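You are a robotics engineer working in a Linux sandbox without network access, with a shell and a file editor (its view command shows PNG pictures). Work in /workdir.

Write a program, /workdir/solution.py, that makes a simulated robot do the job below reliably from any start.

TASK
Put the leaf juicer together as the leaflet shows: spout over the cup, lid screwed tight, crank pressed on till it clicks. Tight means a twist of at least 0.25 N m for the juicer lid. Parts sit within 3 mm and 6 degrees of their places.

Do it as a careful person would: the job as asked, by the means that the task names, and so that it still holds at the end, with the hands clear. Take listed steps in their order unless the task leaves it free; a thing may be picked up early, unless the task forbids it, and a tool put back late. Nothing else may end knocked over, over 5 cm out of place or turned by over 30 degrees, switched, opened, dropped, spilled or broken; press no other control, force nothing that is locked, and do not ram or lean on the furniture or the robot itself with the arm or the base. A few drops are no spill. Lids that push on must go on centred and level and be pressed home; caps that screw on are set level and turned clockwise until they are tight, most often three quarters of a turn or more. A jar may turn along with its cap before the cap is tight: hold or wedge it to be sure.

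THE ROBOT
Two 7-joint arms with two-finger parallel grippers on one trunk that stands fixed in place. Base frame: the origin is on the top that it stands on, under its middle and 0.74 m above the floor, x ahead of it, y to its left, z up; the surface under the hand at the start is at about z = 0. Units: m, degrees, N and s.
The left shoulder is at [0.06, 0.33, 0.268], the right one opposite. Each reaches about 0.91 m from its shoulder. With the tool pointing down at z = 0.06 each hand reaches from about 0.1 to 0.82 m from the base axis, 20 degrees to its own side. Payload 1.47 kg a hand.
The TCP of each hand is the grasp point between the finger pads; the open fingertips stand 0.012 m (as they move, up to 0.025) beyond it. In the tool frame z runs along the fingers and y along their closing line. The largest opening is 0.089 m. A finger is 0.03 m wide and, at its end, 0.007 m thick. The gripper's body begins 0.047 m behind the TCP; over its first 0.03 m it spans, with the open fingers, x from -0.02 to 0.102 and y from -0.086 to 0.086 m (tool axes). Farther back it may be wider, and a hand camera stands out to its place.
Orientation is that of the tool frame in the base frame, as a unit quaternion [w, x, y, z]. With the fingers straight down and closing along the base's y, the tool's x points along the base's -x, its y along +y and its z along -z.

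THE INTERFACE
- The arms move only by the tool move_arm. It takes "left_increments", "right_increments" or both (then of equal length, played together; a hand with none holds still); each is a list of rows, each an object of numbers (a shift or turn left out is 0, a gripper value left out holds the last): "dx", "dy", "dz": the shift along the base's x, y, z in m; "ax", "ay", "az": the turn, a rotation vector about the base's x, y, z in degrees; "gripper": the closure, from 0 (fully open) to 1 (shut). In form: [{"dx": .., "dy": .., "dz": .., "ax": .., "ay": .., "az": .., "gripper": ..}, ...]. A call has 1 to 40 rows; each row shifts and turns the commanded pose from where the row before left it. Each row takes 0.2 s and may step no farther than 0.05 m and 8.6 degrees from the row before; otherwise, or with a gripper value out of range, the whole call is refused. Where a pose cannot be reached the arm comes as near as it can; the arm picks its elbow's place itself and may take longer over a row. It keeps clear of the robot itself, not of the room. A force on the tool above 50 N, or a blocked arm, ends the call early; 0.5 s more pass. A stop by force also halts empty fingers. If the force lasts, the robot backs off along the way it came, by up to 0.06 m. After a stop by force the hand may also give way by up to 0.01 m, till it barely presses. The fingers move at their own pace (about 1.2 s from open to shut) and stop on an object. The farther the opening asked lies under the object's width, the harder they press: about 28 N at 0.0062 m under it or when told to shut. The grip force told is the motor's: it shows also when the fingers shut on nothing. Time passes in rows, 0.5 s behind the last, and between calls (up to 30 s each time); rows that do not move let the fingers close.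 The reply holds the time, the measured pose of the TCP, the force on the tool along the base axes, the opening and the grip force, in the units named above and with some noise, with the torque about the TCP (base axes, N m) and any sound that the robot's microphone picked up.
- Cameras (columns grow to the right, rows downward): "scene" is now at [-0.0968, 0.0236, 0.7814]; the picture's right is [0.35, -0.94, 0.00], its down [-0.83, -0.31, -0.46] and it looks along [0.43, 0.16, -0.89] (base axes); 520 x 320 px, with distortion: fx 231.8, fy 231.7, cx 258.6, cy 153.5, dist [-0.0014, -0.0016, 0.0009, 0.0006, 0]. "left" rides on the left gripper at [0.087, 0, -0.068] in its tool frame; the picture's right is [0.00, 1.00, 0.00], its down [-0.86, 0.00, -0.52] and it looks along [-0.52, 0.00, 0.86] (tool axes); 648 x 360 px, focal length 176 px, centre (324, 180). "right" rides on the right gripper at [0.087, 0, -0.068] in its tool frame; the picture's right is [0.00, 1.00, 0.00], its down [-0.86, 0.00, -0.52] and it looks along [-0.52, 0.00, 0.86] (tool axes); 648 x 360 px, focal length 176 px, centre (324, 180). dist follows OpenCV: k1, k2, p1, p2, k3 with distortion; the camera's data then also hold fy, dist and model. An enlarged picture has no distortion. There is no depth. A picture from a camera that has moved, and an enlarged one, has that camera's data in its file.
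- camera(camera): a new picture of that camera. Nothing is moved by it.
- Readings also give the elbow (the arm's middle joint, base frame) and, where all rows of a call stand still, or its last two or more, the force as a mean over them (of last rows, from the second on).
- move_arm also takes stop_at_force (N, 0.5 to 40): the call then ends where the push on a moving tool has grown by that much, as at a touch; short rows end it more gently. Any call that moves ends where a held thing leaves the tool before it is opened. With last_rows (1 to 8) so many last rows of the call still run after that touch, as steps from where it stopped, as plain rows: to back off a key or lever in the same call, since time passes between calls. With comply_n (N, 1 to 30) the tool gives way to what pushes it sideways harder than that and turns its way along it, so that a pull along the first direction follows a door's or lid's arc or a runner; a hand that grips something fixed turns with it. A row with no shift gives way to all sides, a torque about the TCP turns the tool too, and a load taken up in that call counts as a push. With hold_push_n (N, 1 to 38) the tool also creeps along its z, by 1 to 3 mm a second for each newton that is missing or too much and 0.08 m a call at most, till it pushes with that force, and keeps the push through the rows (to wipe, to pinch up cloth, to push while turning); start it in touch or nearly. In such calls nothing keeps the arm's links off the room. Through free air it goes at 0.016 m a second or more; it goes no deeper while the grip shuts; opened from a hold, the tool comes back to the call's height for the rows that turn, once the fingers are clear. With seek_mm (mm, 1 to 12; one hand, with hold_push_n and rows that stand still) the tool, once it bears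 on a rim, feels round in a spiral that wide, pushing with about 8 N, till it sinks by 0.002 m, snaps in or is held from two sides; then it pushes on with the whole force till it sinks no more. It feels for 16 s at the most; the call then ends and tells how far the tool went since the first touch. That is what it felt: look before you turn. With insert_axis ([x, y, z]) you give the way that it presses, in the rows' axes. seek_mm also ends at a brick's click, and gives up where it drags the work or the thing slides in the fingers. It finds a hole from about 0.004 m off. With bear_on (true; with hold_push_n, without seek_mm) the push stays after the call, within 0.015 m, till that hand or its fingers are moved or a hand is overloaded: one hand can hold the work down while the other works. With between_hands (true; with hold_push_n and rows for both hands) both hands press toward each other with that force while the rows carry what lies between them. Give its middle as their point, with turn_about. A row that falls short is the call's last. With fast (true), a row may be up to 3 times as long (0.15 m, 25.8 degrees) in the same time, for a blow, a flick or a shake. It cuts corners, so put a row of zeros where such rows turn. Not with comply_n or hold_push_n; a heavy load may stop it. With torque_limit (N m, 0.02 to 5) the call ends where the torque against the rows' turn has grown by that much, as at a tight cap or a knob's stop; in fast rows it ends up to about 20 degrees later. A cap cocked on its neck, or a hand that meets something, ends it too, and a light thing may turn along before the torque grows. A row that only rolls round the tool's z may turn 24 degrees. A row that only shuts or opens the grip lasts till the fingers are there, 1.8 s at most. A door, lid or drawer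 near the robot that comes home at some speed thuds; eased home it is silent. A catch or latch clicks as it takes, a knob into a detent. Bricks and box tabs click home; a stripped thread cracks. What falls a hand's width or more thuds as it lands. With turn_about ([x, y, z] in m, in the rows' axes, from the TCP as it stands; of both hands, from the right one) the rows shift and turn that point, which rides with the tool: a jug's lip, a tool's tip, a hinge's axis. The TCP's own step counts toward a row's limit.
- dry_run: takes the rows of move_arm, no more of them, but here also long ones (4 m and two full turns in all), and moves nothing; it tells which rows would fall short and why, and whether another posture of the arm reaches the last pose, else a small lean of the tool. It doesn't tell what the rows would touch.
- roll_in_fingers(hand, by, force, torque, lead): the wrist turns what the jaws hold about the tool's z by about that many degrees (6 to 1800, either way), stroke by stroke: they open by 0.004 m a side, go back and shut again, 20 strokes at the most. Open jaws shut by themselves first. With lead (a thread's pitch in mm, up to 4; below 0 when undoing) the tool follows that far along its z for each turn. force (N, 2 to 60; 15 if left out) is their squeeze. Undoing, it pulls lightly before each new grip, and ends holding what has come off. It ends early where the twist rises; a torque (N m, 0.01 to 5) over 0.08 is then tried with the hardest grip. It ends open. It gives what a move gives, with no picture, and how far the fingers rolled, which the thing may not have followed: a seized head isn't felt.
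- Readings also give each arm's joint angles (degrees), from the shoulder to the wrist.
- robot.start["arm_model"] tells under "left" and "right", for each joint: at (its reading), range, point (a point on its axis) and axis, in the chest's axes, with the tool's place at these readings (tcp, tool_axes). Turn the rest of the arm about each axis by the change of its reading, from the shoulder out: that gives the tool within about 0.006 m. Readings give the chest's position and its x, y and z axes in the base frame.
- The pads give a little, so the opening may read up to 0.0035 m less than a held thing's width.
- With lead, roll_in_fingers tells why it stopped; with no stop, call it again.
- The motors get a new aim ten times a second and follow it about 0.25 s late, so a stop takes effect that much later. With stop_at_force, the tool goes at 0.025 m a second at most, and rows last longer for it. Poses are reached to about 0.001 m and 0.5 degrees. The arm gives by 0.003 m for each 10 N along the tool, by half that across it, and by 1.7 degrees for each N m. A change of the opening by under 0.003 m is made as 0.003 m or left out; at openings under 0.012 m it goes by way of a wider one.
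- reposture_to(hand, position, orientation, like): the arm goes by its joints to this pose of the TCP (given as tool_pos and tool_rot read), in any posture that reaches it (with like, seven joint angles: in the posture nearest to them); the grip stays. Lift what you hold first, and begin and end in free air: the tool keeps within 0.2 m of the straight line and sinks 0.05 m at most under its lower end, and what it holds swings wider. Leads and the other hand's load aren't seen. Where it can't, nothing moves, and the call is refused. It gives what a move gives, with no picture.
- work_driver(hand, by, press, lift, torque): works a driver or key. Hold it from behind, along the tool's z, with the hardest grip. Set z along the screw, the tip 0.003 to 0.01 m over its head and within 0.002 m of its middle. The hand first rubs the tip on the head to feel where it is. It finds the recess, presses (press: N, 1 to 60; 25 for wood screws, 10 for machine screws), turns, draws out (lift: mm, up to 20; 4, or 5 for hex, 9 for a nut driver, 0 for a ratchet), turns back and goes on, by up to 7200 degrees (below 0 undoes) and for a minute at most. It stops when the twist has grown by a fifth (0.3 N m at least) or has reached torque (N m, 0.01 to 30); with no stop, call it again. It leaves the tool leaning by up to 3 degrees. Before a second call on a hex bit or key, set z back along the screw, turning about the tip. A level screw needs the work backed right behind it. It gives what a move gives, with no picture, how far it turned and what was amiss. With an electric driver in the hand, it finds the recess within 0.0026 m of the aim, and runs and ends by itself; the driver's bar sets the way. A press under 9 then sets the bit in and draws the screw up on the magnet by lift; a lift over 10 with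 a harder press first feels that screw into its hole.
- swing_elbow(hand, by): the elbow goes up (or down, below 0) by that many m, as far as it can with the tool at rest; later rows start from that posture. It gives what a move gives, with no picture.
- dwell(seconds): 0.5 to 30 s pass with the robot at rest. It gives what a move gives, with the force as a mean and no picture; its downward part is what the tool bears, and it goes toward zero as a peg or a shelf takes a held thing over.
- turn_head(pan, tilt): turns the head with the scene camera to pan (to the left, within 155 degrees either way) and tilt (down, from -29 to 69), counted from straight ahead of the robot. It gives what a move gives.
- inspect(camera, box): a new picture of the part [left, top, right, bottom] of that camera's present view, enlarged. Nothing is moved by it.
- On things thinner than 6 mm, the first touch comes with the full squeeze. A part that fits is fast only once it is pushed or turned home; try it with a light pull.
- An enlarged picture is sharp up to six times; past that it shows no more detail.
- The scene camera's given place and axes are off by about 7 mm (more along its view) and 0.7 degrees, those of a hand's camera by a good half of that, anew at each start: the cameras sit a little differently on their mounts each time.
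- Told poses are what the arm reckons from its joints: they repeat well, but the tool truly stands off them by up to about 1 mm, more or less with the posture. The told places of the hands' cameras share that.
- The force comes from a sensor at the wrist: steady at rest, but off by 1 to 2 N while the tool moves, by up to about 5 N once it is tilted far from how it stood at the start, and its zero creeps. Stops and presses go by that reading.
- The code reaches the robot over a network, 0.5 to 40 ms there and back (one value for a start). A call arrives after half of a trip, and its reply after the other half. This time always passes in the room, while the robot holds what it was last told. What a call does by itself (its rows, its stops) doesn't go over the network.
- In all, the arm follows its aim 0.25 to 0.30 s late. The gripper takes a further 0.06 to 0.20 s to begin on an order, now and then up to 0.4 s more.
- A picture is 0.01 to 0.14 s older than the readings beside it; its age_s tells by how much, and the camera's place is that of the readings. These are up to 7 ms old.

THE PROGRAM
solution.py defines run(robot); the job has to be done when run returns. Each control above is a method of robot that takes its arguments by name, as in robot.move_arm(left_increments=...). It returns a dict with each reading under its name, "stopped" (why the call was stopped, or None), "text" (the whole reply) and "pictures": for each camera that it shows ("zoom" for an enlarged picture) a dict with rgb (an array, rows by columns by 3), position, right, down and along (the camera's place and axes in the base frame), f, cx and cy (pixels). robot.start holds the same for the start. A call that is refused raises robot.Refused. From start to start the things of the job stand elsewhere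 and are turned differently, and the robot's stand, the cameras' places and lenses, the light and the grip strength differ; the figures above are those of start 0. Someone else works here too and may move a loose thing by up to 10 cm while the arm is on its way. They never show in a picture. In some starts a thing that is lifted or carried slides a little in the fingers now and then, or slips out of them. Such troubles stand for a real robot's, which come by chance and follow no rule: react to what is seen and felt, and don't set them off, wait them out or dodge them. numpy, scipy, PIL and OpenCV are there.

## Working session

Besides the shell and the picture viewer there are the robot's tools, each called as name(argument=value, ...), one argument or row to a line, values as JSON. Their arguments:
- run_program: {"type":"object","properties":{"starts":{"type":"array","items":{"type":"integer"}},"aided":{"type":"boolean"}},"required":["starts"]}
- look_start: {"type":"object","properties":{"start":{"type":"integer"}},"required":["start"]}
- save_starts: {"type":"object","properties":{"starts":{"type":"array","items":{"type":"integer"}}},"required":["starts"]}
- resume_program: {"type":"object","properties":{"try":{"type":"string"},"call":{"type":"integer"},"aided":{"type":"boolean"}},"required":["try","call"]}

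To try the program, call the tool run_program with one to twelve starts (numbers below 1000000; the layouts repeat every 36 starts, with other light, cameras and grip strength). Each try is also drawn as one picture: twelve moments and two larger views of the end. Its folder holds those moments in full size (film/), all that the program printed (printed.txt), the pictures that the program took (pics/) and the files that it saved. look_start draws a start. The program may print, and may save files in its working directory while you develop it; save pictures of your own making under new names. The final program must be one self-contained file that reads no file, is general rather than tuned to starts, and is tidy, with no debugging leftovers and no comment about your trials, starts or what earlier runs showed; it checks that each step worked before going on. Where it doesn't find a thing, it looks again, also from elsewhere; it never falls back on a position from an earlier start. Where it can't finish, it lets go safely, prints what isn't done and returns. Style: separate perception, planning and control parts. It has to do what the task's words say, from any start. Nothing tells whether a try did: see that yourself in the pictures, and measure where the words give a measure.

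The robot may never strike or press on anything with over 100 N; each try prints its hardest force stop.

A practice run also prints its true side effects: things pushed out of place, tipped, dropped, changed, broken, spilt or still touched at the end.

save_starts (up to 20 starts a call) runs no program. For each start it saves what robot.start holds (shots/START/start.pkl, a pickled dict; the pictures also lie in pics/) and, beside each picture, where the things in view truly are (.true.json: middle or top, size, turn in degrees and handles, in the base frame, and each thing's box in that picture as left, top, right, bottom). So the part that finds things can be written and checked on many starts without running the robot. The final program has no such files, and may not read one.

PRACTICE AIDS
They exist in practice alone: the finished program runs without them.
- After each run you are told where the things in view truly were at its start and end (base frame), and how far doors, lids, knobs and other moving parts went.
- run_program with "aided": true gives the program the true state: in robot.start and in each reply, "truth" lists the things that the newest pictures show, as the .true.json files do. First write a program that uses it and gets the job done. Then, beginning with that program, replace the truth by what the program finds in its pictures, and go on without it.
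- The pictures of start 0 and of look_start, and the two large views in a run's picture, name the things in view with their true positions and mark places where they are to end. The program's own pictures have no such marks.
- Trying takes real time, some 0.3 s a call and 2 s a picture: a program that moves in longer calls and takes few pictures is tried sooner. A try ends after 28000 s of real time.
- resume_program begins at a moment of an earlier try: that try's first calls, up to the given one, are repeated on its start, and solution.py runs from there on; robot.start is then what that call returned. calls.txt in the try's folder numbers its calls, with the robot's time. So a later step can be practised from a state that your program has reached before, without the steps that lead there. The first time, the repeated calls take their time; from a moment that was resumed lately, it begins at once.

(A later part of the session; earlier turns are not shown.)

```bash
cd /workdir; cat src/35_fit.py src/40_detect.py src/45_eyes.py
```

```text
# ======================================================================================
# Perception: measuring poses by edges
# ======================================================================================

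@dataclasses.dataclass
class Fit:
    frame: np.ndarray
    agreement: float    # share of the edges in view that the pictures show where they should be
    in_view: float      # share of the edges that is in view


class Slack:
    """How far a pose may be off: three shifts in mm and three turns, along and about the axes of a pivot."""

    def __init__(self, expected, shifts, turns, pivot=None):
        self.expected = expected
        self.pivot = pose(expected[:3, 3]) if pivot is None else pivot
        self.spread = np.r_[np.multiply(shifts, MM), np.radians(turns)]

    def frame(self, twist):
        return self.pivot @ twist_pose(twist) @ inverse(self.pivot) @ self.expected

    def effects(self, view, points, pixels, normals):
        """How many pixels each edge point moves across its edge for each unit of a twist."""
        nudged = view.project(points + 0.1 * MM * self.pivot[:3, :3].T[:, None])
        push = ((nudged - pixels) * normals).sum(2).T / (0.1 * MM)
        return np.c_[push, np.cross(apply(inverse(self.pivot), points), push)]


def refine(sights, slack, twist, reaches):
    """Draws shapes onto the nearest edges in pictures. `sights` holds pairs of a view and a shape."""
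    for reach in reaches:
        rows, shares = [], []
        for view, shape in sights:
            points, tangents, share = view.edges_of(shape, slack.frame(twist))
            shares.append(share)
            if len(points):
                pixels, normals = view.normals(points, tangents)
                rows.append((slack.effects(view, points, pixels, normals),
                             *view.picture.nearest_edges(pixels, normals, reach)))
        if not rows:
            return Fit(slack.expected, 0.0, 0.0)
        effects, offsets, clarity = map(np.concatenate, zip(*rows))
        step = np.zeros(6)
        for tolerance in np.geomspace(reach, max(0.8, reach / 4), 8):
            weights = 0.2 * clarity / (1 + ((offsets - effects @ step) / tolerance) ** 2) ** 2
            step = np.linalg.solve(effects.T @ (effects * weights[:, None]) + np.diag(slack.spread ** -2),
                                   effects.T @ (weights * offsets) - twist / slack.spread ** 2)
        twist = twist + step
    return Fit(slack.frame(twist), np.mean(clarity * (abs(offsets - effects @ step) < 1)), max(shares))


def measure(sights, slack, tries=3):
    """The pose within the slack that best lays the shapes on their edges in the pictures."""
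    twists = np.random.default_rng(0).normal(size=(2000, 6)) * 1.3 * slack.spread
    support = -0.004 * ((twists / slack.spread) ** 2).sum(1)
    for view, shape in sights:
        points, tangents, _ = view.edges_of(shape, slack.expected)
        if len(points):
            points, tangents = (array[::len(points) // 150 + 1] for array in (points, tangents))
            moves = twists[:, None, :3] + np.cross(twists[:, None, 3:], apply(inverse(slack.pivot), points))
            pixels = view.project(points + moves @ slack.pivot[:3, :3].T)
            support += (view.picture.edge_support(pixels, view.normals(points, tangents)[1], 2)
                        * view.picture.shows(pixels)).mean(1) / len(sights)
    starts = [np.zeros(6), *twists[np.argsort(-support)[:tries]]]
    return max((refine(sights, slack, twist, (6, 4, 2.5, 2, 1.5)) for twist in starts), key=lambda fit: fit.agreement)


# ======================================================================================
# Perception: finding things
# ======================================================================================

Aspect = collections.namedtuple("Aspect", "edges tangents patches paints weights halo")
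SLANT = (1, -2, 2)   # an ordinary direction to see a thing from


def paint_numbers(names):
    return np.array([list(PAINTS).index(name) for name in names], int)


@functools.cache
def paints_of(shape):
    return paint_numbers({solid.paint for solid in shape.solids} & set(PAINTS))


@functools.cache
def aspect(shape, direction):
    """What a shape shows toward a direction. Paints that cover little of it weigh more for their area."""
    eye = shape.middle + max(0.35, 3 * shape.radius) * unit(np.array(direction))
    points, paints, away = shape.sketch(eye, 26)
    painted = (away == 0) & [paint in PAINTS for paint in paints]
    paints = paint_numbers(paints[painted])
    weights = (np.bincount(paints)[paints] / max(len(paints), 1)) ** -0.5
    return Aspect(*shape.visible_edges(eye, shape.radius / 6), points[painted], paints, weights,
                  points[(away > 1.5) & (away < 2.5)])


def likeness(view, shape, frames, blur=None):
    """For each pose, a quick guess at how much of the colours and, given a blur, the edges the shape explains."""
    eyes = ((view.eye - frames[:, :3, 3])[:, None] @ frames[:, :3, :3])[:, 0]
    codes = np.rint(3 * unit(eyes - shape.middle)).astype(int)
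    _, firsts, groups = np.unique(codes @ [49, 7, 1], return_index=True, return_inverse=True)
    usual, odds, result = aspect(shape, SLANT), view.picture.paint_odds, np.zeros(len(frames))
    for group, first in enumerate(firsts):
        look, chosen = aspect(shape, tuple(codes[first])), frames[groups == group]
        merit = view.sample(odds, apply(chosen, look.patches), look.paints) @ look.weights / usual.weights.sum()
        spilt = view.sample(odds, apply(chosen, look.halo), np.bincount(usual.paints).argmax())
        merit -= np.maximum(spilt, 0).sum(1) / len(usual.halo)
        if blur is not None:
            points = apply(chosen, look.edges)
            pixels, normals = view.normals(points, look.tangents @ chosen[:, :3, :3].transpose(0, 2, 1))
            support = (view.picture.edge_support(pixels, normals, blur) - 0.2) * view.sees(pixels)
            merit = 0.5 * merit + 0.8 * support.sum(1) / len(usual.edges)
        result[groups == group] = merit
    return result


def overlap(view, shape, frame):
    """How well a placed shape and the patch of its paints in the picture cover each other, from 0 to 1."""
    points, paints, away = shape.sketch(apply(inverse(frame), view.eye), 50)
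    pixels = view.project(apply(frame, points))
    chances, seen = (view.picture.read(view.picture.paint_odds, pixels) + 1) / 2, view.sees(pixels)
    inside, outside = seen & (away == 0), seen & (away > 1) & (away < 10)
    any_own = chances[:, paints_of(shape)].max(1)
    found = (chances[inside, paint_numbers(paints[inside])] + any_own[inside]).sum() / 2
    return found / (inside.sum() + np.maximum(2 * any_own[outside] - 1, 0).sum() + 1)


def peaks(guesses, merits, apart, count, least):
    """The best rows of x, y and yaw, leaving out those that are much like a better one."""
    chosen = []
    while len(chosen) < count and merits.max(initial=least) > least:
        chosen.append(guesses[merits.argmax()])
        alike = ((np.linalg.norm(guesses[:, :2] - chosen[-1][:2], axis=1) < apart)
                 & (abs(wrap(guesses[:, 2] - chosen[-1][2])) < 50))
        merits = np.where(alike, least, merits)
    return chosen


def spots_round(centres, reach, step):
    """Level grids of points within reach of some centres."""
    offsets = grid(*[np.arange(-reach, reach + MM, step)] * 2, [0])
    return (np.reshape(centres, (-1, 1, 3)) + offsets[length(offsets) < reach]).reshape(-1, 3)


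def search(views, thing, rest, spots, step, yaws=None):
    """Likely poses of a thing that lies in one way on the table, as pairs of merit and pose, the best first.

    Its middle is tried over spots that are a step apart.
    """
    shape, middle = thing.shape, apply(rest, thing.shape.middle)
    if not len(spots):
        return []
    if yaws is None:
        yaws = [0] if thing.plain and abs(rest[2, 2]) > 0.99 else range(0, 360, 15)

    def frames(guesses):
        x, y, yaw = np.transpose(guesses)
        if len(yaws) == 1:
            yaw = np.degrees(np.arctan2(views[0].eye[1] - y, views[0].eye[0] - x))
        return flat_pose(x, y, 0, yaw) @ pose(-middle * (1, 1, 0)) @ rest

    def merits(guesses, fineness=None):
        size = np.median([view.pixel_size(np.r_[guesses[0, :2], middle[2]]) for view in views])
        return sum(likeness(view, shape, frames(guesses), fineness and min(8, round(0.5 * fineness / size)))
                   for view in views)

    guesses = np.c_[np.repeat(spots[:, :2], len(yaws), 0), np.tile(yaws, len(spots))]
    guesses = guesses[np.argsort(-merits(guesses))[:400]]
    nudges = grid(*[np.linspace(-0.7, 0.7, 5) * step] * 2, np.linspace(-9, 9, 5) if len(yaws) > 1 else [0])
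    found = []
    for guess in peaks(guesses, merits(guesses, step), shape.radius / 2, 4, -0.1):
        near = merits(guess + nudges, step / 3)
        found.append((near.max(), frames(guess + nudges[[near.argmax()]])[0]))
    return sorted(found, key=lambda pair: -pair[0])


def search_step(shape):
    return max(shape.radius / 11, 5 * MM)


def sightings(view, thing, rests, free_points):
    """Where a thing may have its middle by a camera's whole view, the likeliest first."""
    shape, found = thing.shape, []
    for rest in rests:
        points = free_points * (1, 1, 0) + apply(rest, shape.middle) * (0, 0, 1)
        centres = peaks(points, view.paint_blob(paints_of(shape), points, 0.6 * shape.radius), 1.2 * shape.radius, 5, 0.04)
        step = 1.3 * search_step(shape)
        found += search([view], thing, rest, spots_round(centres, 0.55 * shape.radius, step), step)
    return [apply(frame, shape.middle) for merit, frame in sorted(found, key=lambda pair: -pair[0]) if merit > 0.15]


Sighting = collections.namedtuple("Sighting", "score thing frame")


def explanations(view, middle, rests, height_slack):
    """What may lie near a point, by a close view, the best first. `rests` tells how each thing may lie."""
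    guesses = []
    for thing, ways in rests.items():
        step = search_step(thing.shape)
        spots = spots_round(middle, 0.03, step)
        if view.sample(view.picture.paint_odds, spots[:, None], paints_of(thing.shape)).clip(0).max(1).mean() > 0.03:
            found = [pair for rest in ways for pair in search([view], thing, rest, spots, step)]
            guesses += [(merit, thing, frame) for merit, frame in sorted(found, key=lambda pair: -pair[0])[:3 + len(ways)]]
    found = []
    for merit, thing, frame in guesses:
        if merit > max(0.05, 0.5 * max(guess[0] for guess in guesses)):
            fit = measure([(view, thing.shape)], Slack(frame, (2, 2, height_slack), (0.3, 0.3, 5)), 2)
            if fit.in_view > 0.5:
                score = (fit.agreement + overlap(view, thing.shape, fit.frame)) / 2
                found.append(Sighting(score, thing, laid_like(fit.frame, frame)))
    return sorted(found, key=lambda sighting: -sighting.score)


def laid_like(measured, resting):
    """A measured pose, given the height and tilt of a pose that rests on the table."""
    twist = yaw_of(measured @ inverse(resting))
    return flat_pose(*measured[:2, 3], resting[2, 3], twist) @ pose(rotation=resting[:3, :3])


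def table_tint(view, points):
    """The commonest plain colour at these points of the picture."""
    picture, pixels = view.picture, view.project(points)
    plain = view.sees(pixels) & (np.linalg.norm(picture.read(picture.grain(2), pixels), axis=1) < 0.2)
    tints = picture.read(picture.tints, pixels[plain])
    if len(tints) < 30:
        return None
    alike = (abs(tints[::len(tints) // 200 + 1, None, :2] - tints[:, :2]) < (0.02, 0.035)).all(2)
    return np.median(tints[alike[alike.sum(1).argmax()]], axis=0)


def find_table(views):
    """The table's frame: where its top covers most of the table's colour, backed by the wall's."""
    cell, steps = 0.02, np.arange(-1.5, 1.5, 0.02)
    spots = grid(steps, steps, [0])
    votes = sum(view.sample(view.picture.table_odds, spots) for view in views)
    votes = np.clip(votes, -1, 1).reshape(len(steps), -1).astype(np.float32)
    best, frame = -np.inf, None
    for yaw in range(0, 180, 2):
        index = ((apply(turn(Z_AXIS, yaw), spots)[:, 1::-1] - steps[0]) / cell).astype(np.float32)
        turned = cv2.remap(votes, index.reshape(*votes.shape, 2), None, cv2.INTER_LINEAR)
        covered = cv2.blur(turned, tuple(np.rint(2 * TABLE_HALF[::-1] / cell).astype(int)))
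        if covered.max() > best:
            best, frame = covered.max(), turn(Z_AXIS, yaw) @ pose(spots[covered.argmax()])
    slack = Slack(frame, (20, 20, 0.1), (0.01, 0.01, 2))
    frame = refine([(view, TABLE) for view in views], slack, np.zeros(6), (8, 5, 3)).frame
    wall = grid(np.arange(-0.7, 0.7, 0.02), [TABLE_HALF[1]], np.arange(0.04, 0.4, 0.02))

    def backing(table):
        return sum(view.sample(view.picture.paint_odds, apply(table, wall), paint_numbers(["tile"])).clip(0).sum()
                   for view in views)

    return max(frame, frame @ turn(Z_AXIS, 180), key=backing)


# ======================================================================================
# Perception: using the cameras
# ======================================================================================

class Eyes:
    """Takes pictures with the robot at rest, and enters what they show into the world."""

    def __init__(self, link, world, start):
        self.link, self.world = link, world
        self.lenses = {camera: Lens() for camera in ("scene", *SIDES)}
        self.whole = {camera: Picture(start["pictures"][camera], lens) for camera, lens in self.lenses.items()}
        self.head = None

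    def frame(self, camera):
        if camera == "scene":
            return self.head
        return self.world.tools[camera] @ CAMERA_MOUNT @ self.lenses[camera].correction

    def view_of(self, camera, shot):
        if camera == "scene":
            axes = np.column_stack([shot["right"], shot["down"], shot["along"]])
            self.head = pose(shot["position"], Rotation.from_matrix(axes).as_matrix())
        return View(Picture(shot, self.lenses[camera]), self.frame(camera), self.world.robot_shapes())

    def look(self, camera):
        """A camera's whole view, or None as long as it hasn't seen the table to judge colours by."""
        self.link.settle()
        view = self.view_of(camera, self.link("camera", camera=camera)["pictures"][camera])
        if self.world.table is None:
            top = grid(np.arange(0, 0.5, 0.01), np.arange(-0.3, 0.3, 0.01), [0])
        else:
            top = self.world.table_points(0.015, 0.03)
        lens = self.lenses[camera]
        if self.world.table is not None or lens.table_tint is None:
            tint = table_tint(view.behind(self.world.things()), top)
            lens.table_tint = lens.table_tint if tint is None else tint
        return None if lens.table_tint is None else view

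    def close_up(self, camera, points, margin=0.0):
        """An enlarged view that holds these points and a margin round them."""
        self.link.settle()
        whole = View(self.whole[camera], self.frame(camera))
        size = whole.picture.size
        pixels = np.clip(whole.project(np.vstack([points + margin * way for way in (*np.eye(3), *-np.eye(3))])), 0, size)
        half = np.clip((np.ptp(pixels, axis=0) / size).max(), 1 / 6, 1) * size / 2
        centre = np.clip((pixels.min(0) + pixels.max(0)) / 2, half, size - half)
        box = [int(round(edge)) for edge in (*(centre - half), *(centre + half))]
        return self.view_of(camera, self.link("inspect", camera=camera, box=box)["pictures"]["zoom"])

    def see_fingers(self, side):
        """A close view of a hand's own fingers, in the tool's frame, and their outline."""
        outline = finger_outline(self.world.openings[side])
        picture = self.close_up(side, apply(self.world.tools[side], outline.skin), 0.014).picture
        return View(picture, CAMERA_MOUNT), outline

    def calibrate(self, side, sights):
        """Works out from views of its fingers how a hand's camera sits. Tells whether that went well."""
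        shifts = grid(*[np.arange(-16, 17, 2) * MM] * 3)
        support = 0
        for view, outline in sights:
            points, tangents, _ = view.edges_of(outline, np.eye(4))
            pixels, normals = view.normals(points[::2] + shifts[:, None], tangents[::2])
            support = support + (view.picture.edge_support(pixels, normals, 3) * view.picture.shows(pixels)).mean(1)
        slack = Slack(np.eye(4), (5, 5, 5), (0.5, 0.5, 0.5), pivot=CAMERA_MOUNT)
        fit = max((refine(sights, slack, np.r_[shifts[index] @ CAMERA_MOUNT[:3, :3], 0, 0, 0], (8, 5, 3, 2, 1.5, 1.5))
                   for index in np.argsort(-support)[:3]), key=lambda fit: fit.agreement)
        self.lenses[side].correction = inverse(CAMERA_MOUNT) @ inverse(fit.frame) @ CAMERA_MOUNT
        return fit.agreement > 0.6

    def find_leaflet(self, views):
        table = self.world.table
        found = search(views, leaflet, leaflet.rest_poses[0],
                       lambda points: self.world.on_table(points, 0) & (apply(inverse(table), points)[:, 1] > 0),
                       yaws=yaw_of(table) + np.arange(-30, 31, 15))
        merits = [merit for merit, _ in found] + [0, 0]
        if merits[0] > max(0.6, 1.7 * merits[1]):
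            slack = Slack(found[0][1], (12, 12, 0.1), (0.01, 0.01, 3))
            self.world.places[leaflet] = measure([(view, LEAFLET) for view in views], slack).frame

    def examine(self, camera, view, things, any_rest=False):
        """Searches a camera's present view for those of these things whose places aren't known."""
        world = self.world
        for thing in things:
            if thing in world.places:
                continue
            others = world.things()
            rest_of_view = view.behind(others)

            def free(points):
                allowed = world.on_table(points, 0.02)
                allowed[allowed] = room_at(points[allowed], others + world.stands()) > 0.005
                return allowed

            found = [pair for rest in thing.rest_poses[:None if any_rest else thing.usual]
                     for pair in search([rest_of_view], thing, rest, free) if pair[0] > 0.15]
            tried = []
            for _, frame in sorted(found, key=lambda pair: -pair[0]):
                middle = apply(frame, thing.shape.middle)
                if len(tried) < 2 and all(np.linalg.norm(middle - other) > 0.03 for other in tried):
                    tried.append(middle)
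                    if self.confirm(camera, thing, middle, any_rest):
                        break

    def confirm(self, camera, thing, middle, any_rest=False):
        """Looks closely at where a thing seems to have its middle, and enters its place if it is there."""
        shape = thing.shape
        view = self.close_up(camera, middle[None], min(1.8 * shape.radius, shape.radius + 0.04))
        view = view.behind(self.world.things(without=[thing]))
        found = [pair for rest in thing.rest_poses[:None if any_rest else thing.usual] for pair in search(
            [view], thing, rest, lambda points: np.linalg.norm(points[:, :2] - middle[:2], axis=1) < 0.03)]
        best, least = None, 0.4
        for _, frame in sorted(found, key=lambda pair: -pair[0])[:3]:
            fit = measure([(view, shape)], Slack(frame, (2, 2, 7 if camera == "scene" else 0.7), (0.3, 0.3, 4)), 2)
            merit = likeness(view, shape, fit.frame[None], 1)[0]
            if fit.in_view > 0.5 and merit > 0.2 and fit.agreement > 0.3 and (fit.agreement + merit) / 2 > least:
                best, least = laid_like(fit.frame, frame), (fit.agreement + merit) / 2
        if best is not None:
            self.world.places[thing] = best
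        return best is not None

    def recheck(self, side, part):
        """Makes sure from above of where a part and its neighbours lie, and seeks those that have moved."""
        world, view = self.world, self.look(side)
        middle = apply(world.places[part], part.shape.middle)
        if view is None:
            raise Trouble(f"the {side} camera doesn't see the table")
        for other in PARTS:
            frame = world.places.get(other)
            if other is part or other in world.fitted or frame is None or distance(frame, world.places[part]) > 0.25:
                continue
            rest_of_view = view.behind(world.things(without=[other]))
            if rest_of_view.sees(view.project(apply(frame, other.shape.skin))).mean() > 0.7:
                fit = measure([(rest_of_view, other.shape)], Slack(frame, (6, 6, 0.5), (0.1, 0.1, 3)))
                if likeness(rest_of_view, other.shape, fit.frame[None], 1)[0] > 0.15:
                    world.places[other] = laid_like(fit.frame, frame)
                else:
                    del world.places[other]
        upset = not any(abs(tilt_of(world.places[part]) - tilt_of(rest)) < 20 for rest in part.rest_poses[:part.usual])
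        if not self.confirm(side, part, middle, upset):
            del world.places[part]
        self.examine(side, view, SEARCH_ORDER)

    def locate(self, view, thing, shifts, turns):
        """Measures a standing thing near its known place."""
        slack = Slack(self.world.places[thing], shifts, turns)
        return measure([(view.behind(self.world.things(without=[thing])), thing.shape)], slack)

    def locate_load(self, side, view):
        """Measures how a part sits in the fingers. Tells whether it was seen there."""
        world = self.world
        part = world.loads[side][0]
        slack = Slack(world.load_pose(side), (2, 0.7, 2), (1, 3, 2), pivot=world.tools[side] @ shift(z=0.012))
        fit = measure([(view.behind(world.things(without=[part])), part.shape)], slack)
        if fit.agreement > 0.3:
            world.loads[side] = (part, inverse(world.tools[side]) @ fit.frame)
        return fit.agreement > 0.3


def laid_like(measured, resting):
    """A measured pose, given the height and tilt of a pose that rests on the table."""
    twist = yaw_of(measured @ inverse(resting))
    return flat_pose(*measured[:2, 3], resting[2, 3], twist) @ pose(rotation=resting[:3, :3])
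```

```bash
cd /workdir; cat src/50_routes.py src/55_grasps.py
```

```text
# ======================================================================================
# Planning: ways through the air
# ======================================================================================

LOW_THINGS = 0.11      # no loose part stands higher
TALL_THINGS = 0.28     # nor does the leaflet
MARGIN = 0.025         # kept from everything on the way
SCATTER = np.radians([12, 12, 12, 15, 8, 8, 40])   # of the postures that are tried near a route's ends


class NoWay(Trouble):
    """An arm can't get to where it is wanted."""


def high_postures(arm, radii, bearings, rolls):
    """Postures with the hand high up and pointing down, at bearings from the shoulder that count outward."""
    radius, bearing, roll = grid(radii, bearings, rolls).T
    tools = flat_pose(*arm.shoulder[:2], 0.36, bearing * arm.outward) @ flat_pose(radius, 0, 0, 180 + roll) @ TOOL_DOWN
    postures, solved = arm.postures(tools, 0)
    return postures[solved & (arm.slack(postures) > 4)]


class Airspace:
    """Finds postures and routes that keep an arm, its hand and its load clear of everything."""

    def __init__(self, world):
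        self.world = world
        self.perches = {side: high_postures(arm, [0.21, 0.3, 0.44, 0.58], range(-130, 171, 20), [-135, -65, 0, 65, 135])
                        for side, arm in world.arms.items()}
        self.parkings = {side: self.balls(side, high_postures(arm, [0.3, 0.55], range(-10, 171, 20), [0]))
                         for side, arm in world.arms.items()}

    def balls(self, side, postures, opening=None):
        """Balls that wrap the arm, its hand and its load in each posture: centres, radii and link numbers."""
        arm = self.world.arms[side]
        if side in self.world.loads and opening is None:
            part, grasp = self.world.loads[side]
            centres, radii = hand_balls(self.world.openings[side])
            centres, radii = np.vstack([centres, apply(grasp, part.shape.middle)]), np.r_[radii, part.shape.radius]
        else:
            centres, radii = hand_balls(opening or WIDEST)
        return arm.balls(postures, centres), np.r_[arm.ball_radii, radii], np.r_[arm.ball_links, np.full(len(radii), 8)]

    def tall_things(self):
        tall = [(thing.shape, frame) for thing, frame in self.world.places.items()
                if apply(frame, thing.shape.skin)[:, 2].max() > LOW_THINGS]
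        return tall + [(WALLS, self.world.table)]

    def rooms(self, centres, radii, links, solids):
        """For each posture, the room left to each solid, to the robot's stands and to the arm itself."""
        outer, wrist, upper = links >= 4, links >= 6, links <= 3
        rooms = [(shape.gap(frame, centres) - radii).min(1) for shape, frame in solids]
        rooms.append((room_at(centres[:, outer], self.world.stands()) - radii[outer]).min(1))
        rooms.append((gaps_between(centres[:, wrist], centres[:, upper], radii[upper]) - radii[wrist, None]).min((1, 2)))
        return np.transpose(rooms)

    def flight_rooms(self, centres, radii, links, solids):
        """As `rooms`, and the height over what may stand on the table as well."""
        floor = np.where((links >= 4) & (leaflet not in self.world.places), TALL_THINGS, LOW_THINGS)
        return np.c_[self.rooms(centres, radii, links, solids), (centres[..., 2] - radii - floor).min(1)]

    def wrapped(self, side, postures):
        """An arm in all of these postures at once, as a placed shape."""
        centres, radii, _ = self.balls(side, postures)
        return Shape(Balls(centres.reshape(-1, 3), np.tile(radii, len(postures)))), np.eye(4)

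    def free_perches(self, side, solids):
        perches = self.perches[side]
        return perches[self.flight_rooms(*self.balls(side, perches), solids).min(1) > 1.5 * MARGIN]

    def routes(self, side, stops, later=()):
        """A route that takes the other arm out of the way, if need be, and this arm's route to the first stop.

        The other arm has to be clear of all the stops, and had best be clear of the way to the later ones too.
        """
        present = self.world.postures[side]
        aside = Roadmap(self, other(side), present)
        legs = itertools.pairwise([present, *stops, *later])
        way = np.vstack([np.linspace(a, b, int(effort(b - a) / 0.3) + 2) for a, b in legs])
        centres, radii, _ = self.balls(other(side), aside.nodes)
        needed, wanted = (np.array([(shape.gap(frame, balls) - radii).min() for balls in centres])
                          for shape, frame in (self.wrapped(side, np.array(stops)), self.wrapped(side, way)))
        drawbacks = np.where(needed > 0.012, 80 * np.maximum(0, 0.06 - needed) + 25 * np.maximum(0, 0.06 - wanted), np.inf)
        drawbacks += 5 * aside.arm.past_mast(aside.nodes) + 2 * (centres[:, -1, 0] < -0.15)
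        drawbacks[1:aside.first_perch] += 1
        for _ in range(3):
            retreat = aside.path(drawbacks)
            if retreat is None:
                break
            ahead = Roadmap(self, side, aside.nodes[retreat[-1]], stops[0])
            advance = ahead.path(np.where(np.arange(len(ahead.nodes)) == 1, 0, np.inf))
            if advance is not None:
                return aside.legs(retreat), ahead.legs(advance)
            drawbacks[length(aside.nodes[:, :4] - aside.nodes[retreat[-1], :4]) < 0.5] = np.inf
        raise NoWay(f"the {side} arm has no free way")

    def route_home(self, side):
        """A route that takes an arm back to its own side, as far as that is possible."""
        roadmap = Roadmap(self, side, self.world.postures[other(side)])
        home = high_postures(roadmap.arm, [0.4], [30], [0])
        return roadmap.legs(roadmap.path(5 * effort((roadmap.nodes - home) * (np.arange(7) < 6))) or [])

    def room_beside(self, side, centres, radii):
        """For the balls of an arm in some postures, the most room that the other arm can leave them."""
        parked, sizes, links = self.parkings[other(side)]
        free = self.flight_rooms(parked, sizes, links, self.tall_things()).min(1) > MARGIN
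        near = (length(centres - self.world.arms[other(side)].shoulder) < 0.35).any(1)
        room = np.full(len(centres), 0.2)
        if near.any():
            room[near] = np.max([(gaps_between(centres[near], balls[links < 5], sizes[links < 5]) - radii[:, None]).min((1, 2))
                                 for balls in parked[free]], axis=0)
        return room

    def lookouts(self, points):
        """For postures of either arm: the side, the posture, and how well its camera sees each point."""
        screens = self.world.things() + self.world.stands()
        found = []
        for side, arm in self.world.arms.items():
            perches = self.free_perches(side, self.tall_things())
            perches = perches[~arm.past_mast(perches)]
            for posture, camera in zip(perches, arm.tools(perches) @ CAMERA_MOUNT):
                x, y, z = apply(inverse(camera), points).T
                ranges = np.linalg.norm(points - camera[:3, 3], axis=1)
                seen = (abs(x) < 1.3 * z) & (y > -0.85 * z) & (y < 0.1 * z) & (ranges < 0.65)
                if seen.any():
                    seen[seen] = np.isinf(range_to(screens, camera[:3, 3], unit(points[seen] - camera[:3, 3])))
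                    found.append((side, posture, seen * (1.2 - ranges)))
        return found


class Roadmap:
    """Postures of an arm, the present one and any goal first, joined by straight lines of the joints.

    The other arm stands in the posture `beside`. A line is checked only when a path is to use it.
    """

    def __init__(self, airspace, side, beside, *goal):
        self.airspace, self.side, self.arm = airspace, side, airspace.world.arms[side]
        self.solids = airspace.tall_things() + [airspace.wrapped(other(side), beside[None])]
        ends = np.array([airspace.world.postures[side], *goal])
        self.end_balls = airspace.balls(side, ends)
        self.end_rooms = airspace.flight_rooms(*self.end_balls, self.solids)
        raised, solved = self.arm.solve(shift(z=0.12) @ self.arm.tools(ends), ends)
        near = np.repeat(ends, 60, 0) + np.random.default_rng(0).normal(size=(60 * len(ends), 7)) * SCATTER
        near = np.vstack([raised[solved], near])
        special = np.vstack([ends, near[(self.arm.slack(near) > 4) & self.clear(near)]])
        self.first_perch = len(special)
        self.nodes = np.vstack([special, airspace.free_perches(side, self.solids)])
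        self.costs = 0.5 + effort(self.nodes - self.nodes[:, None])
        between = self.costs[len(ends):, len(ends):]
        between[between > 1.5] = np.inf
        self.passable = functools.cache(self.check_line)

    def clear(self, postures):
        """Whether each posture keeps the margin, which is smaller near an end that has less room itself."""
        balls = self.airspace.balls(self.side, postures)
        away = length(balls[0][:, None] - self.end_balls[0]).mean(2)
        needed = np.minimum(MARGIN, (self.end_rooms + 0.1 * away[..., None]).min(1) - 4 * MM)
        return (self.airspace.flight_rooms(*balls, self.solids) >= needed).all(1)

    def check_line(self, first, second):
        return self.clear(joint_line(self.nodes[first], self.nodes[second])).all()

    def path(self, drawbacks):
        """The nodes on the way to the node for which the way's cost and the drawback add up to the least."""
        for _ in range(1500):
            totals, before = dijkstra(self.costs, indices=0, return_predecessors=True)
            if np.isinf(totals + drawbacks).all():
                break
            path = [np.argmin(totals + drawbacks)]
            while path[0] != 0:
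                path.insert(0, before[path[0]])
            blocked = [(a, b) for a, b in itertools.pairwise(path) if not self.passable(a, b)]
            if not blocked:
                return path
            for a, b in blocked:
                self.costs[a, b] = self.costs[b, a] = np.inf
        return None

    def legs(self, path):
        """The postures to go through along a path, with its needless corners cut."""
        if len(path) < 2:
            return []
        reach = max(index for index in range(1, len(path)) if self.passable(path[0], path[index]))
        return short_legs(self.arm, self.nodes[path[0]], self.nodes[path[reach]]) + self.legs(path[reach:])


def other(side):
    return SIDES[1 - SIDES.index(side)]


def effort(turns):
    """How much of a move these joint turns are; the last joint counts least."""
    return length(turns * (1, 1, 1, 1, 0.6, 0.6, 0.35))


def joint_line(start, end):
    return np.linspace(start, end, int(effort(end - start) / 0.06) + 2)


def short_legs(arm, start, end):
    """Cuts a line of the joints into legs in which the tool neither swings wide nor sags."""
    path = arm.tools(np.linspace(start, end, 9))[:, :3, 3]
    wide = np.linalg.norm(path - np.linspace(path[0], path[-1], 9), axis=1).max()
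    if wide < 0.13 and path[:, 2].min() > path[[0, -1], 2].min() - 0.025:
        return [end]
    return short_legs(arm, start, (start + end) / 2) + short_legs(arm, (start + end) / 2, end)


# ======================================================================================
# Planning: which hand takes a part how, and where to
# ======================================================================================

@dataclasses.dataclass
class Site:
    """A pose of the tool that an arm can come straight down to."""

    tool: np.ndarray
    lift: float
    postures: np.ndarray     # over it, halfway down and at it
    cost: float


@dataclasses.dataclass
class Move:
    """One carry of a part: into the juicer or, if it has to be turned up or passed on, to a spot on the table."""

    part: Thing
    side: str
    grip: Grip
    hold: np.ndarray      # the tool's pose in the part's frame
    pick: Site
    drop: Site = None
    target: np.ndarray = None
    seats: bool = False
    cost: float = 0.0


EASY = 7     # a cost up to which no better way is sought


def cheapest(moves):
    return min(filter(None, moves), key=lambda move: move.cost, default=None)


def shortfall(values, ample, least):
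    """A cost that is 0 for ample values, nears 1 as they shrink and is endless below the least."""
    return np.where(values < least, np.inf, np.maximum(0, 1 - values / ample) ** 2)


class Planner:
    def __init__(self, world, airspace):
        self.world, self.airspace = world, airspace
        self.spoilt = []     # sides and tool poses at which something has gone wrong

    def next_move(self, part):
        """The first carry of the cheapest way to get a part into the juicer."""
        best = None
        for stops in range(3):
            best = cheapest([best, self.best_move(part, self.world.places[part], stops)])
            if best and best.cost < EASY * (stops + 1):
                break
        if best is None:
            raise Trouble(f"neither hand can bring the {part.name} to its place")
        return best

    def best_move(self, part, place, stops):
        """The first carry of the cheapest way with so many stops on the table; at the last the part stands upright."""
        if stops == 0:
            return cheapest(self.fittings(part, self.picks(part, place, part.grips)))
        picks = self.picks(part, place, part.grips + part.other_grips)
        options = []
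        for move in self.stagings(part, picks, [rest for rest in part.rest_poses if (tilt_of(rest) < 1) == (stops == 1)]):
            onward = self.best_move(part, move.target, stops - 1)
            if onward:
                options.append(dataclasses.replace(move, cost=move.cost + onward.cost + 3))
                if onward.cost < EASY * stops or len(options) == 3:
                    break
        return cheapest(options)

    def picks(self, part, place, grips):
        """All ways to take up a part that lies at this pose."""
        moves = []
        for side, grip in itertools.product(SIDES, grips):
            holds = np.array([grip.hold(bearing) for bearing in grip.bearings])
            holds = holds[handy(place @ holds)]
            if len(holds) and not grip.aside:
                fingers = apply(holds, gripper(round(grip.width + grip.spare)).skin)
                holds = holds[part.shape.gap(np.eye(4), fingers).min(1) > 2.5 * MM]
            sites = self.sites(side, grip.width + grip.spare, place @ holds, self.lift(part, place), [part])
            moves += [Move(part, side, grip, hold, site,
                           cost=site.cost + 0.5 * effort(site.postures[0] - self.world.postures[side]))
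                      for hold, site in zip(holds, sites) if site]
        return moves

    def fittings(self, part, picks):
        """Those picks that can go on into the juicer, each with where it ends."""
        seat = self.world.places[base] @ part.seat_pose
        moves = []
        for (side, _), alike in itertools.groupby(picks, lambda pick: (pick.side, pick.grip)):
            alike = sorted(alike, key=lambda pick: pick.cost)[:None if part.keyed else 1]
            yaws = [0] if part.keyed else range(0, 360, 15)
            moves += self.carries(side, part, [(pick, seat @ turn(Z_AXIS, yaw)) for pick in alike for yaw in yaws], True)
        return moves

    def stagings(self, part, picks, rests):
        """The cheapest few carries to a free spot on the table, no two to the same spot and way of lying."""
        targets = [(spot, yaw) for spot in self.free_spots(part) for yaw in range(0, 360, 30)]
        moves = []
        for rest in rests:
            centred = pose(-apply(rest, part.shape.middle) * (1, 1, 0)) @ rest
            found = []
            for (side, _), alike in itertools.groupby(picks, lambda pick: (pick.side, pick.grip)):
                pick = cheapest([pick for pick in alike if handy((rest @ pick.hold)[None])[0]])
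                if pick and targets:
                    found += self.carries(side, part, [(pick, flat_pose(*spot, yaw) @ centred) for spot, yaw in targets], False)
            by_spot = collections.defaultdict(list)
            for move in found:
                by_spot[tuple(np.round(apply(move.target, part.shape.middle), 3))].append(move)
            moves += map(cheapest, by_spot.values())
        return sorted(moves, key=lambda move: move.cost)[:6]

    def carries(self, side, part, pairs, seats):
        """Moves for pairs of a pick and a target, as far as the arm can set the part down there."""
        tools = np.array([target @ pick.hold for pick, target in pairs])
        grip = pairs[0][0].grip
        in_line = [thing for thing in self.world.fitted if seats and thing.seat[0] == part.seat[0]]
        lift = max(self.lift(part, target) for _, target in pairs)
        sites = self.sites(side, grip.width + min(grip.spare, 12), tools, lift, [part, *in_line])
        return [dataclasses.replace(pick, drop=site, target=target, seats=seats,
                                    cost=pick.cost + site.cost + 0.3 * effort(site.postures[0] - pick.pick.postures[0]))
                for (pick, target), site in zip(pairs, sites) if site]

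    def free_spots(self, part):
        """A few clear spots on the table, those first that both arms reach with ease."""
        points = self.world.table_points(0.025, 0.1, 0.02)
        points = points[points[:, 0] > 0.12]
        room = room_at(points, self.world.things(without=[part]) + self.world.stands() + [(WALLS, self.world.table)])
        reaches = np.array([np.linalg.norm(points[:, :2] - arm.shoulder[:2], axis=1) for arm in self.world.arms.values()])
        awkward = np.maximum(0, abs(reaches - 0.45) - 0.12)
        merits = np.where(room > 0.065, 1 + 3 * np.minimum(room, 0.13) - awkward.sum(0) - 2 * awkward.min(0), 0)
        return [(x, y, 0) for x, y, _ in peaks(points, merits, 0.12, 6, 0)]

    def lift(self, part, place):
        """How far a part has to rise from this pose to pass over everything near it."""
        tops = [apply(frame, thing.shape.skin)[:, 2].max() for thing, frame in self.world.places.items()
                if thing in self.world.fitted and np.linalg.norm((frame - place)[:2, 3]) < 0.13]
        return max(tops + [LOW_THINGS]) + MARGIN + 0.005 + part.shape.radius - apply(place, part.shape.middle)[2]

    def sites(self, side, opening_mm, tools, lift, ignored):
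        """For each tool pose a site, or None where the hand or the arm can't get there."""
        arm, sites = self.world.arms[side], [None] * len(tools)
        wrists = np.linalg.norm(tools[:, :3, 3] - 0.25 * tools[:, :3, 2] - arm.shoulder, axis=1)
        costs = np.where(handy(tools) & (wrists < 0.74), (180 - tilt_of(tools)) / 60, np.inf)
        for tool in (tool for hand, tool in self.spoilt if hand == side):
            costs += (length(tools[:, :3, 3] - tool[:3, 3]) < 0.05) * (1.5 + 3 * (abs(tools - tool).max((1, 2)) < 0.4))
        solids = self.world.things(without=ignored) + [(WALLS, self.world.table)]
        chosen = np.flatnonzero(np.isfinite(costs))
        if len(chosen):
            costs[chosen] += 4 * shortfall(self.hand_room(opening_mm, tools[chosen], solids), 0.02, 2 * MM)
        for swivel in (0, 35, -35, 70, -70):
            chosen = [index for index, site in enumerate(sites)
                      if np.isfinite(costs[index]) and (site is None or site.cost > costs[index] + 0.5 + abs(swivel) / 100)]
            if not chosen:
                break
            postures, strain = self.descents(side, opening_mm * MM, tools[chosen], lift, swivel, solids)
            for index, stages, cost in zip(chosen, postures.swapaxes(0, 1), costs[chosen] + strain):
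                if cost < (sites[index].cost if sites[index] else np.inf):
                    sites[index] = Site(tools[index], lift, stages, cost)
        return sites

    def hand_room(self, opening_mm, tools, solids):
        """The least room that the hand has on its way down to each of these poses."""
        hand = gripper(round(opening_mm))
        near = [(shape, frame) for shape, frame in solids + self.world.stands()
                if shape.gap(frame, tools[:, :3, 3]).min() < 0.2]
        room = np.where(apply(tools, hand.skin)[..., 2].min(1) > 0.5 * MM, 0.1, -1)
        centres, radii = hand_balls(opening_mm * MM)
        for rise, (shape, frame) in itertools.product((0, 0.03, 0.07), near):
            raised = shift(z=rise) @ tools
            close = (room > 0) & ((shape.gap(frame, apply(raised, centres)) - radii).min(1) < 0.02)
            if close.any():
                room[close] = np.minimum(room[close], shape.gap(frame, apply(raised[close], hand.skin)).min(1))
        return room

    def descents(self, side, opening, tools, lift, swivel, solids):
        """The postures over, halfway down to and at each tool pose, and how hard these are on the arm."""
        arm = self.world.arms[side]
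        stages = [arm.postures(shift(z=lift) @ tools, swivel)]
        for rise in (lift / 2, 0):
            stages.append(arm.solve(shift(z=rise) @ tools, stages[-1][0], 6))
        postures, solved = map(np.array, zip(*stages))
        centres, radii, links = self.airspace.balls(side, postures.reshape(-1, 7), opening)
        bare = links < 8
        large = [(shape, frame) for shape, frame in solids if shape.radius > 0.1]
        rooms = np.c_[self.airspace.rooms(centres[:, bare], radii[bare], links[bare], large),
                      (centres[:, bare, 2] - radii[bare]).min(1)].min(1).reshape(3, -1).min(0)
        rooms = np.minimum(rooms, self.airspace.rooms(centres[:len(tools)], radii, links, large).min(1))
        beside = self.airspace.room_beside(side, centres, radii).reshape(3, -1).min(0)
        strain = (abs(swivel) / 100 + 3 * arm.past_mast(postures[0])
                  + 4 * shortfall(rooms, 0.05, 0.008) + 3 * shortfall(beside, 0.08, 0.012)
                  + 2 * shortfall(arm.slack(postures).min(0), 20, 2)
                  + 3 * shortfall(np.degrees(postures[..., 3]).min(0), 60, 25)
                  + shortfall(abs(np.degrees(postures[..., 5])).min(0), 20, 5))
        return postures, np.where(solved.all(0), strain, np.inf)


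def handy(tools):
    """Whether the fingers point down or slant, closing level, with the camera not underneath."""
    return (tools[:, 2, 2] < -0.35) & (abs(tools[:, 2, 1]) < 0.15) & (tools[:, 2, 0] > -0.5)
```

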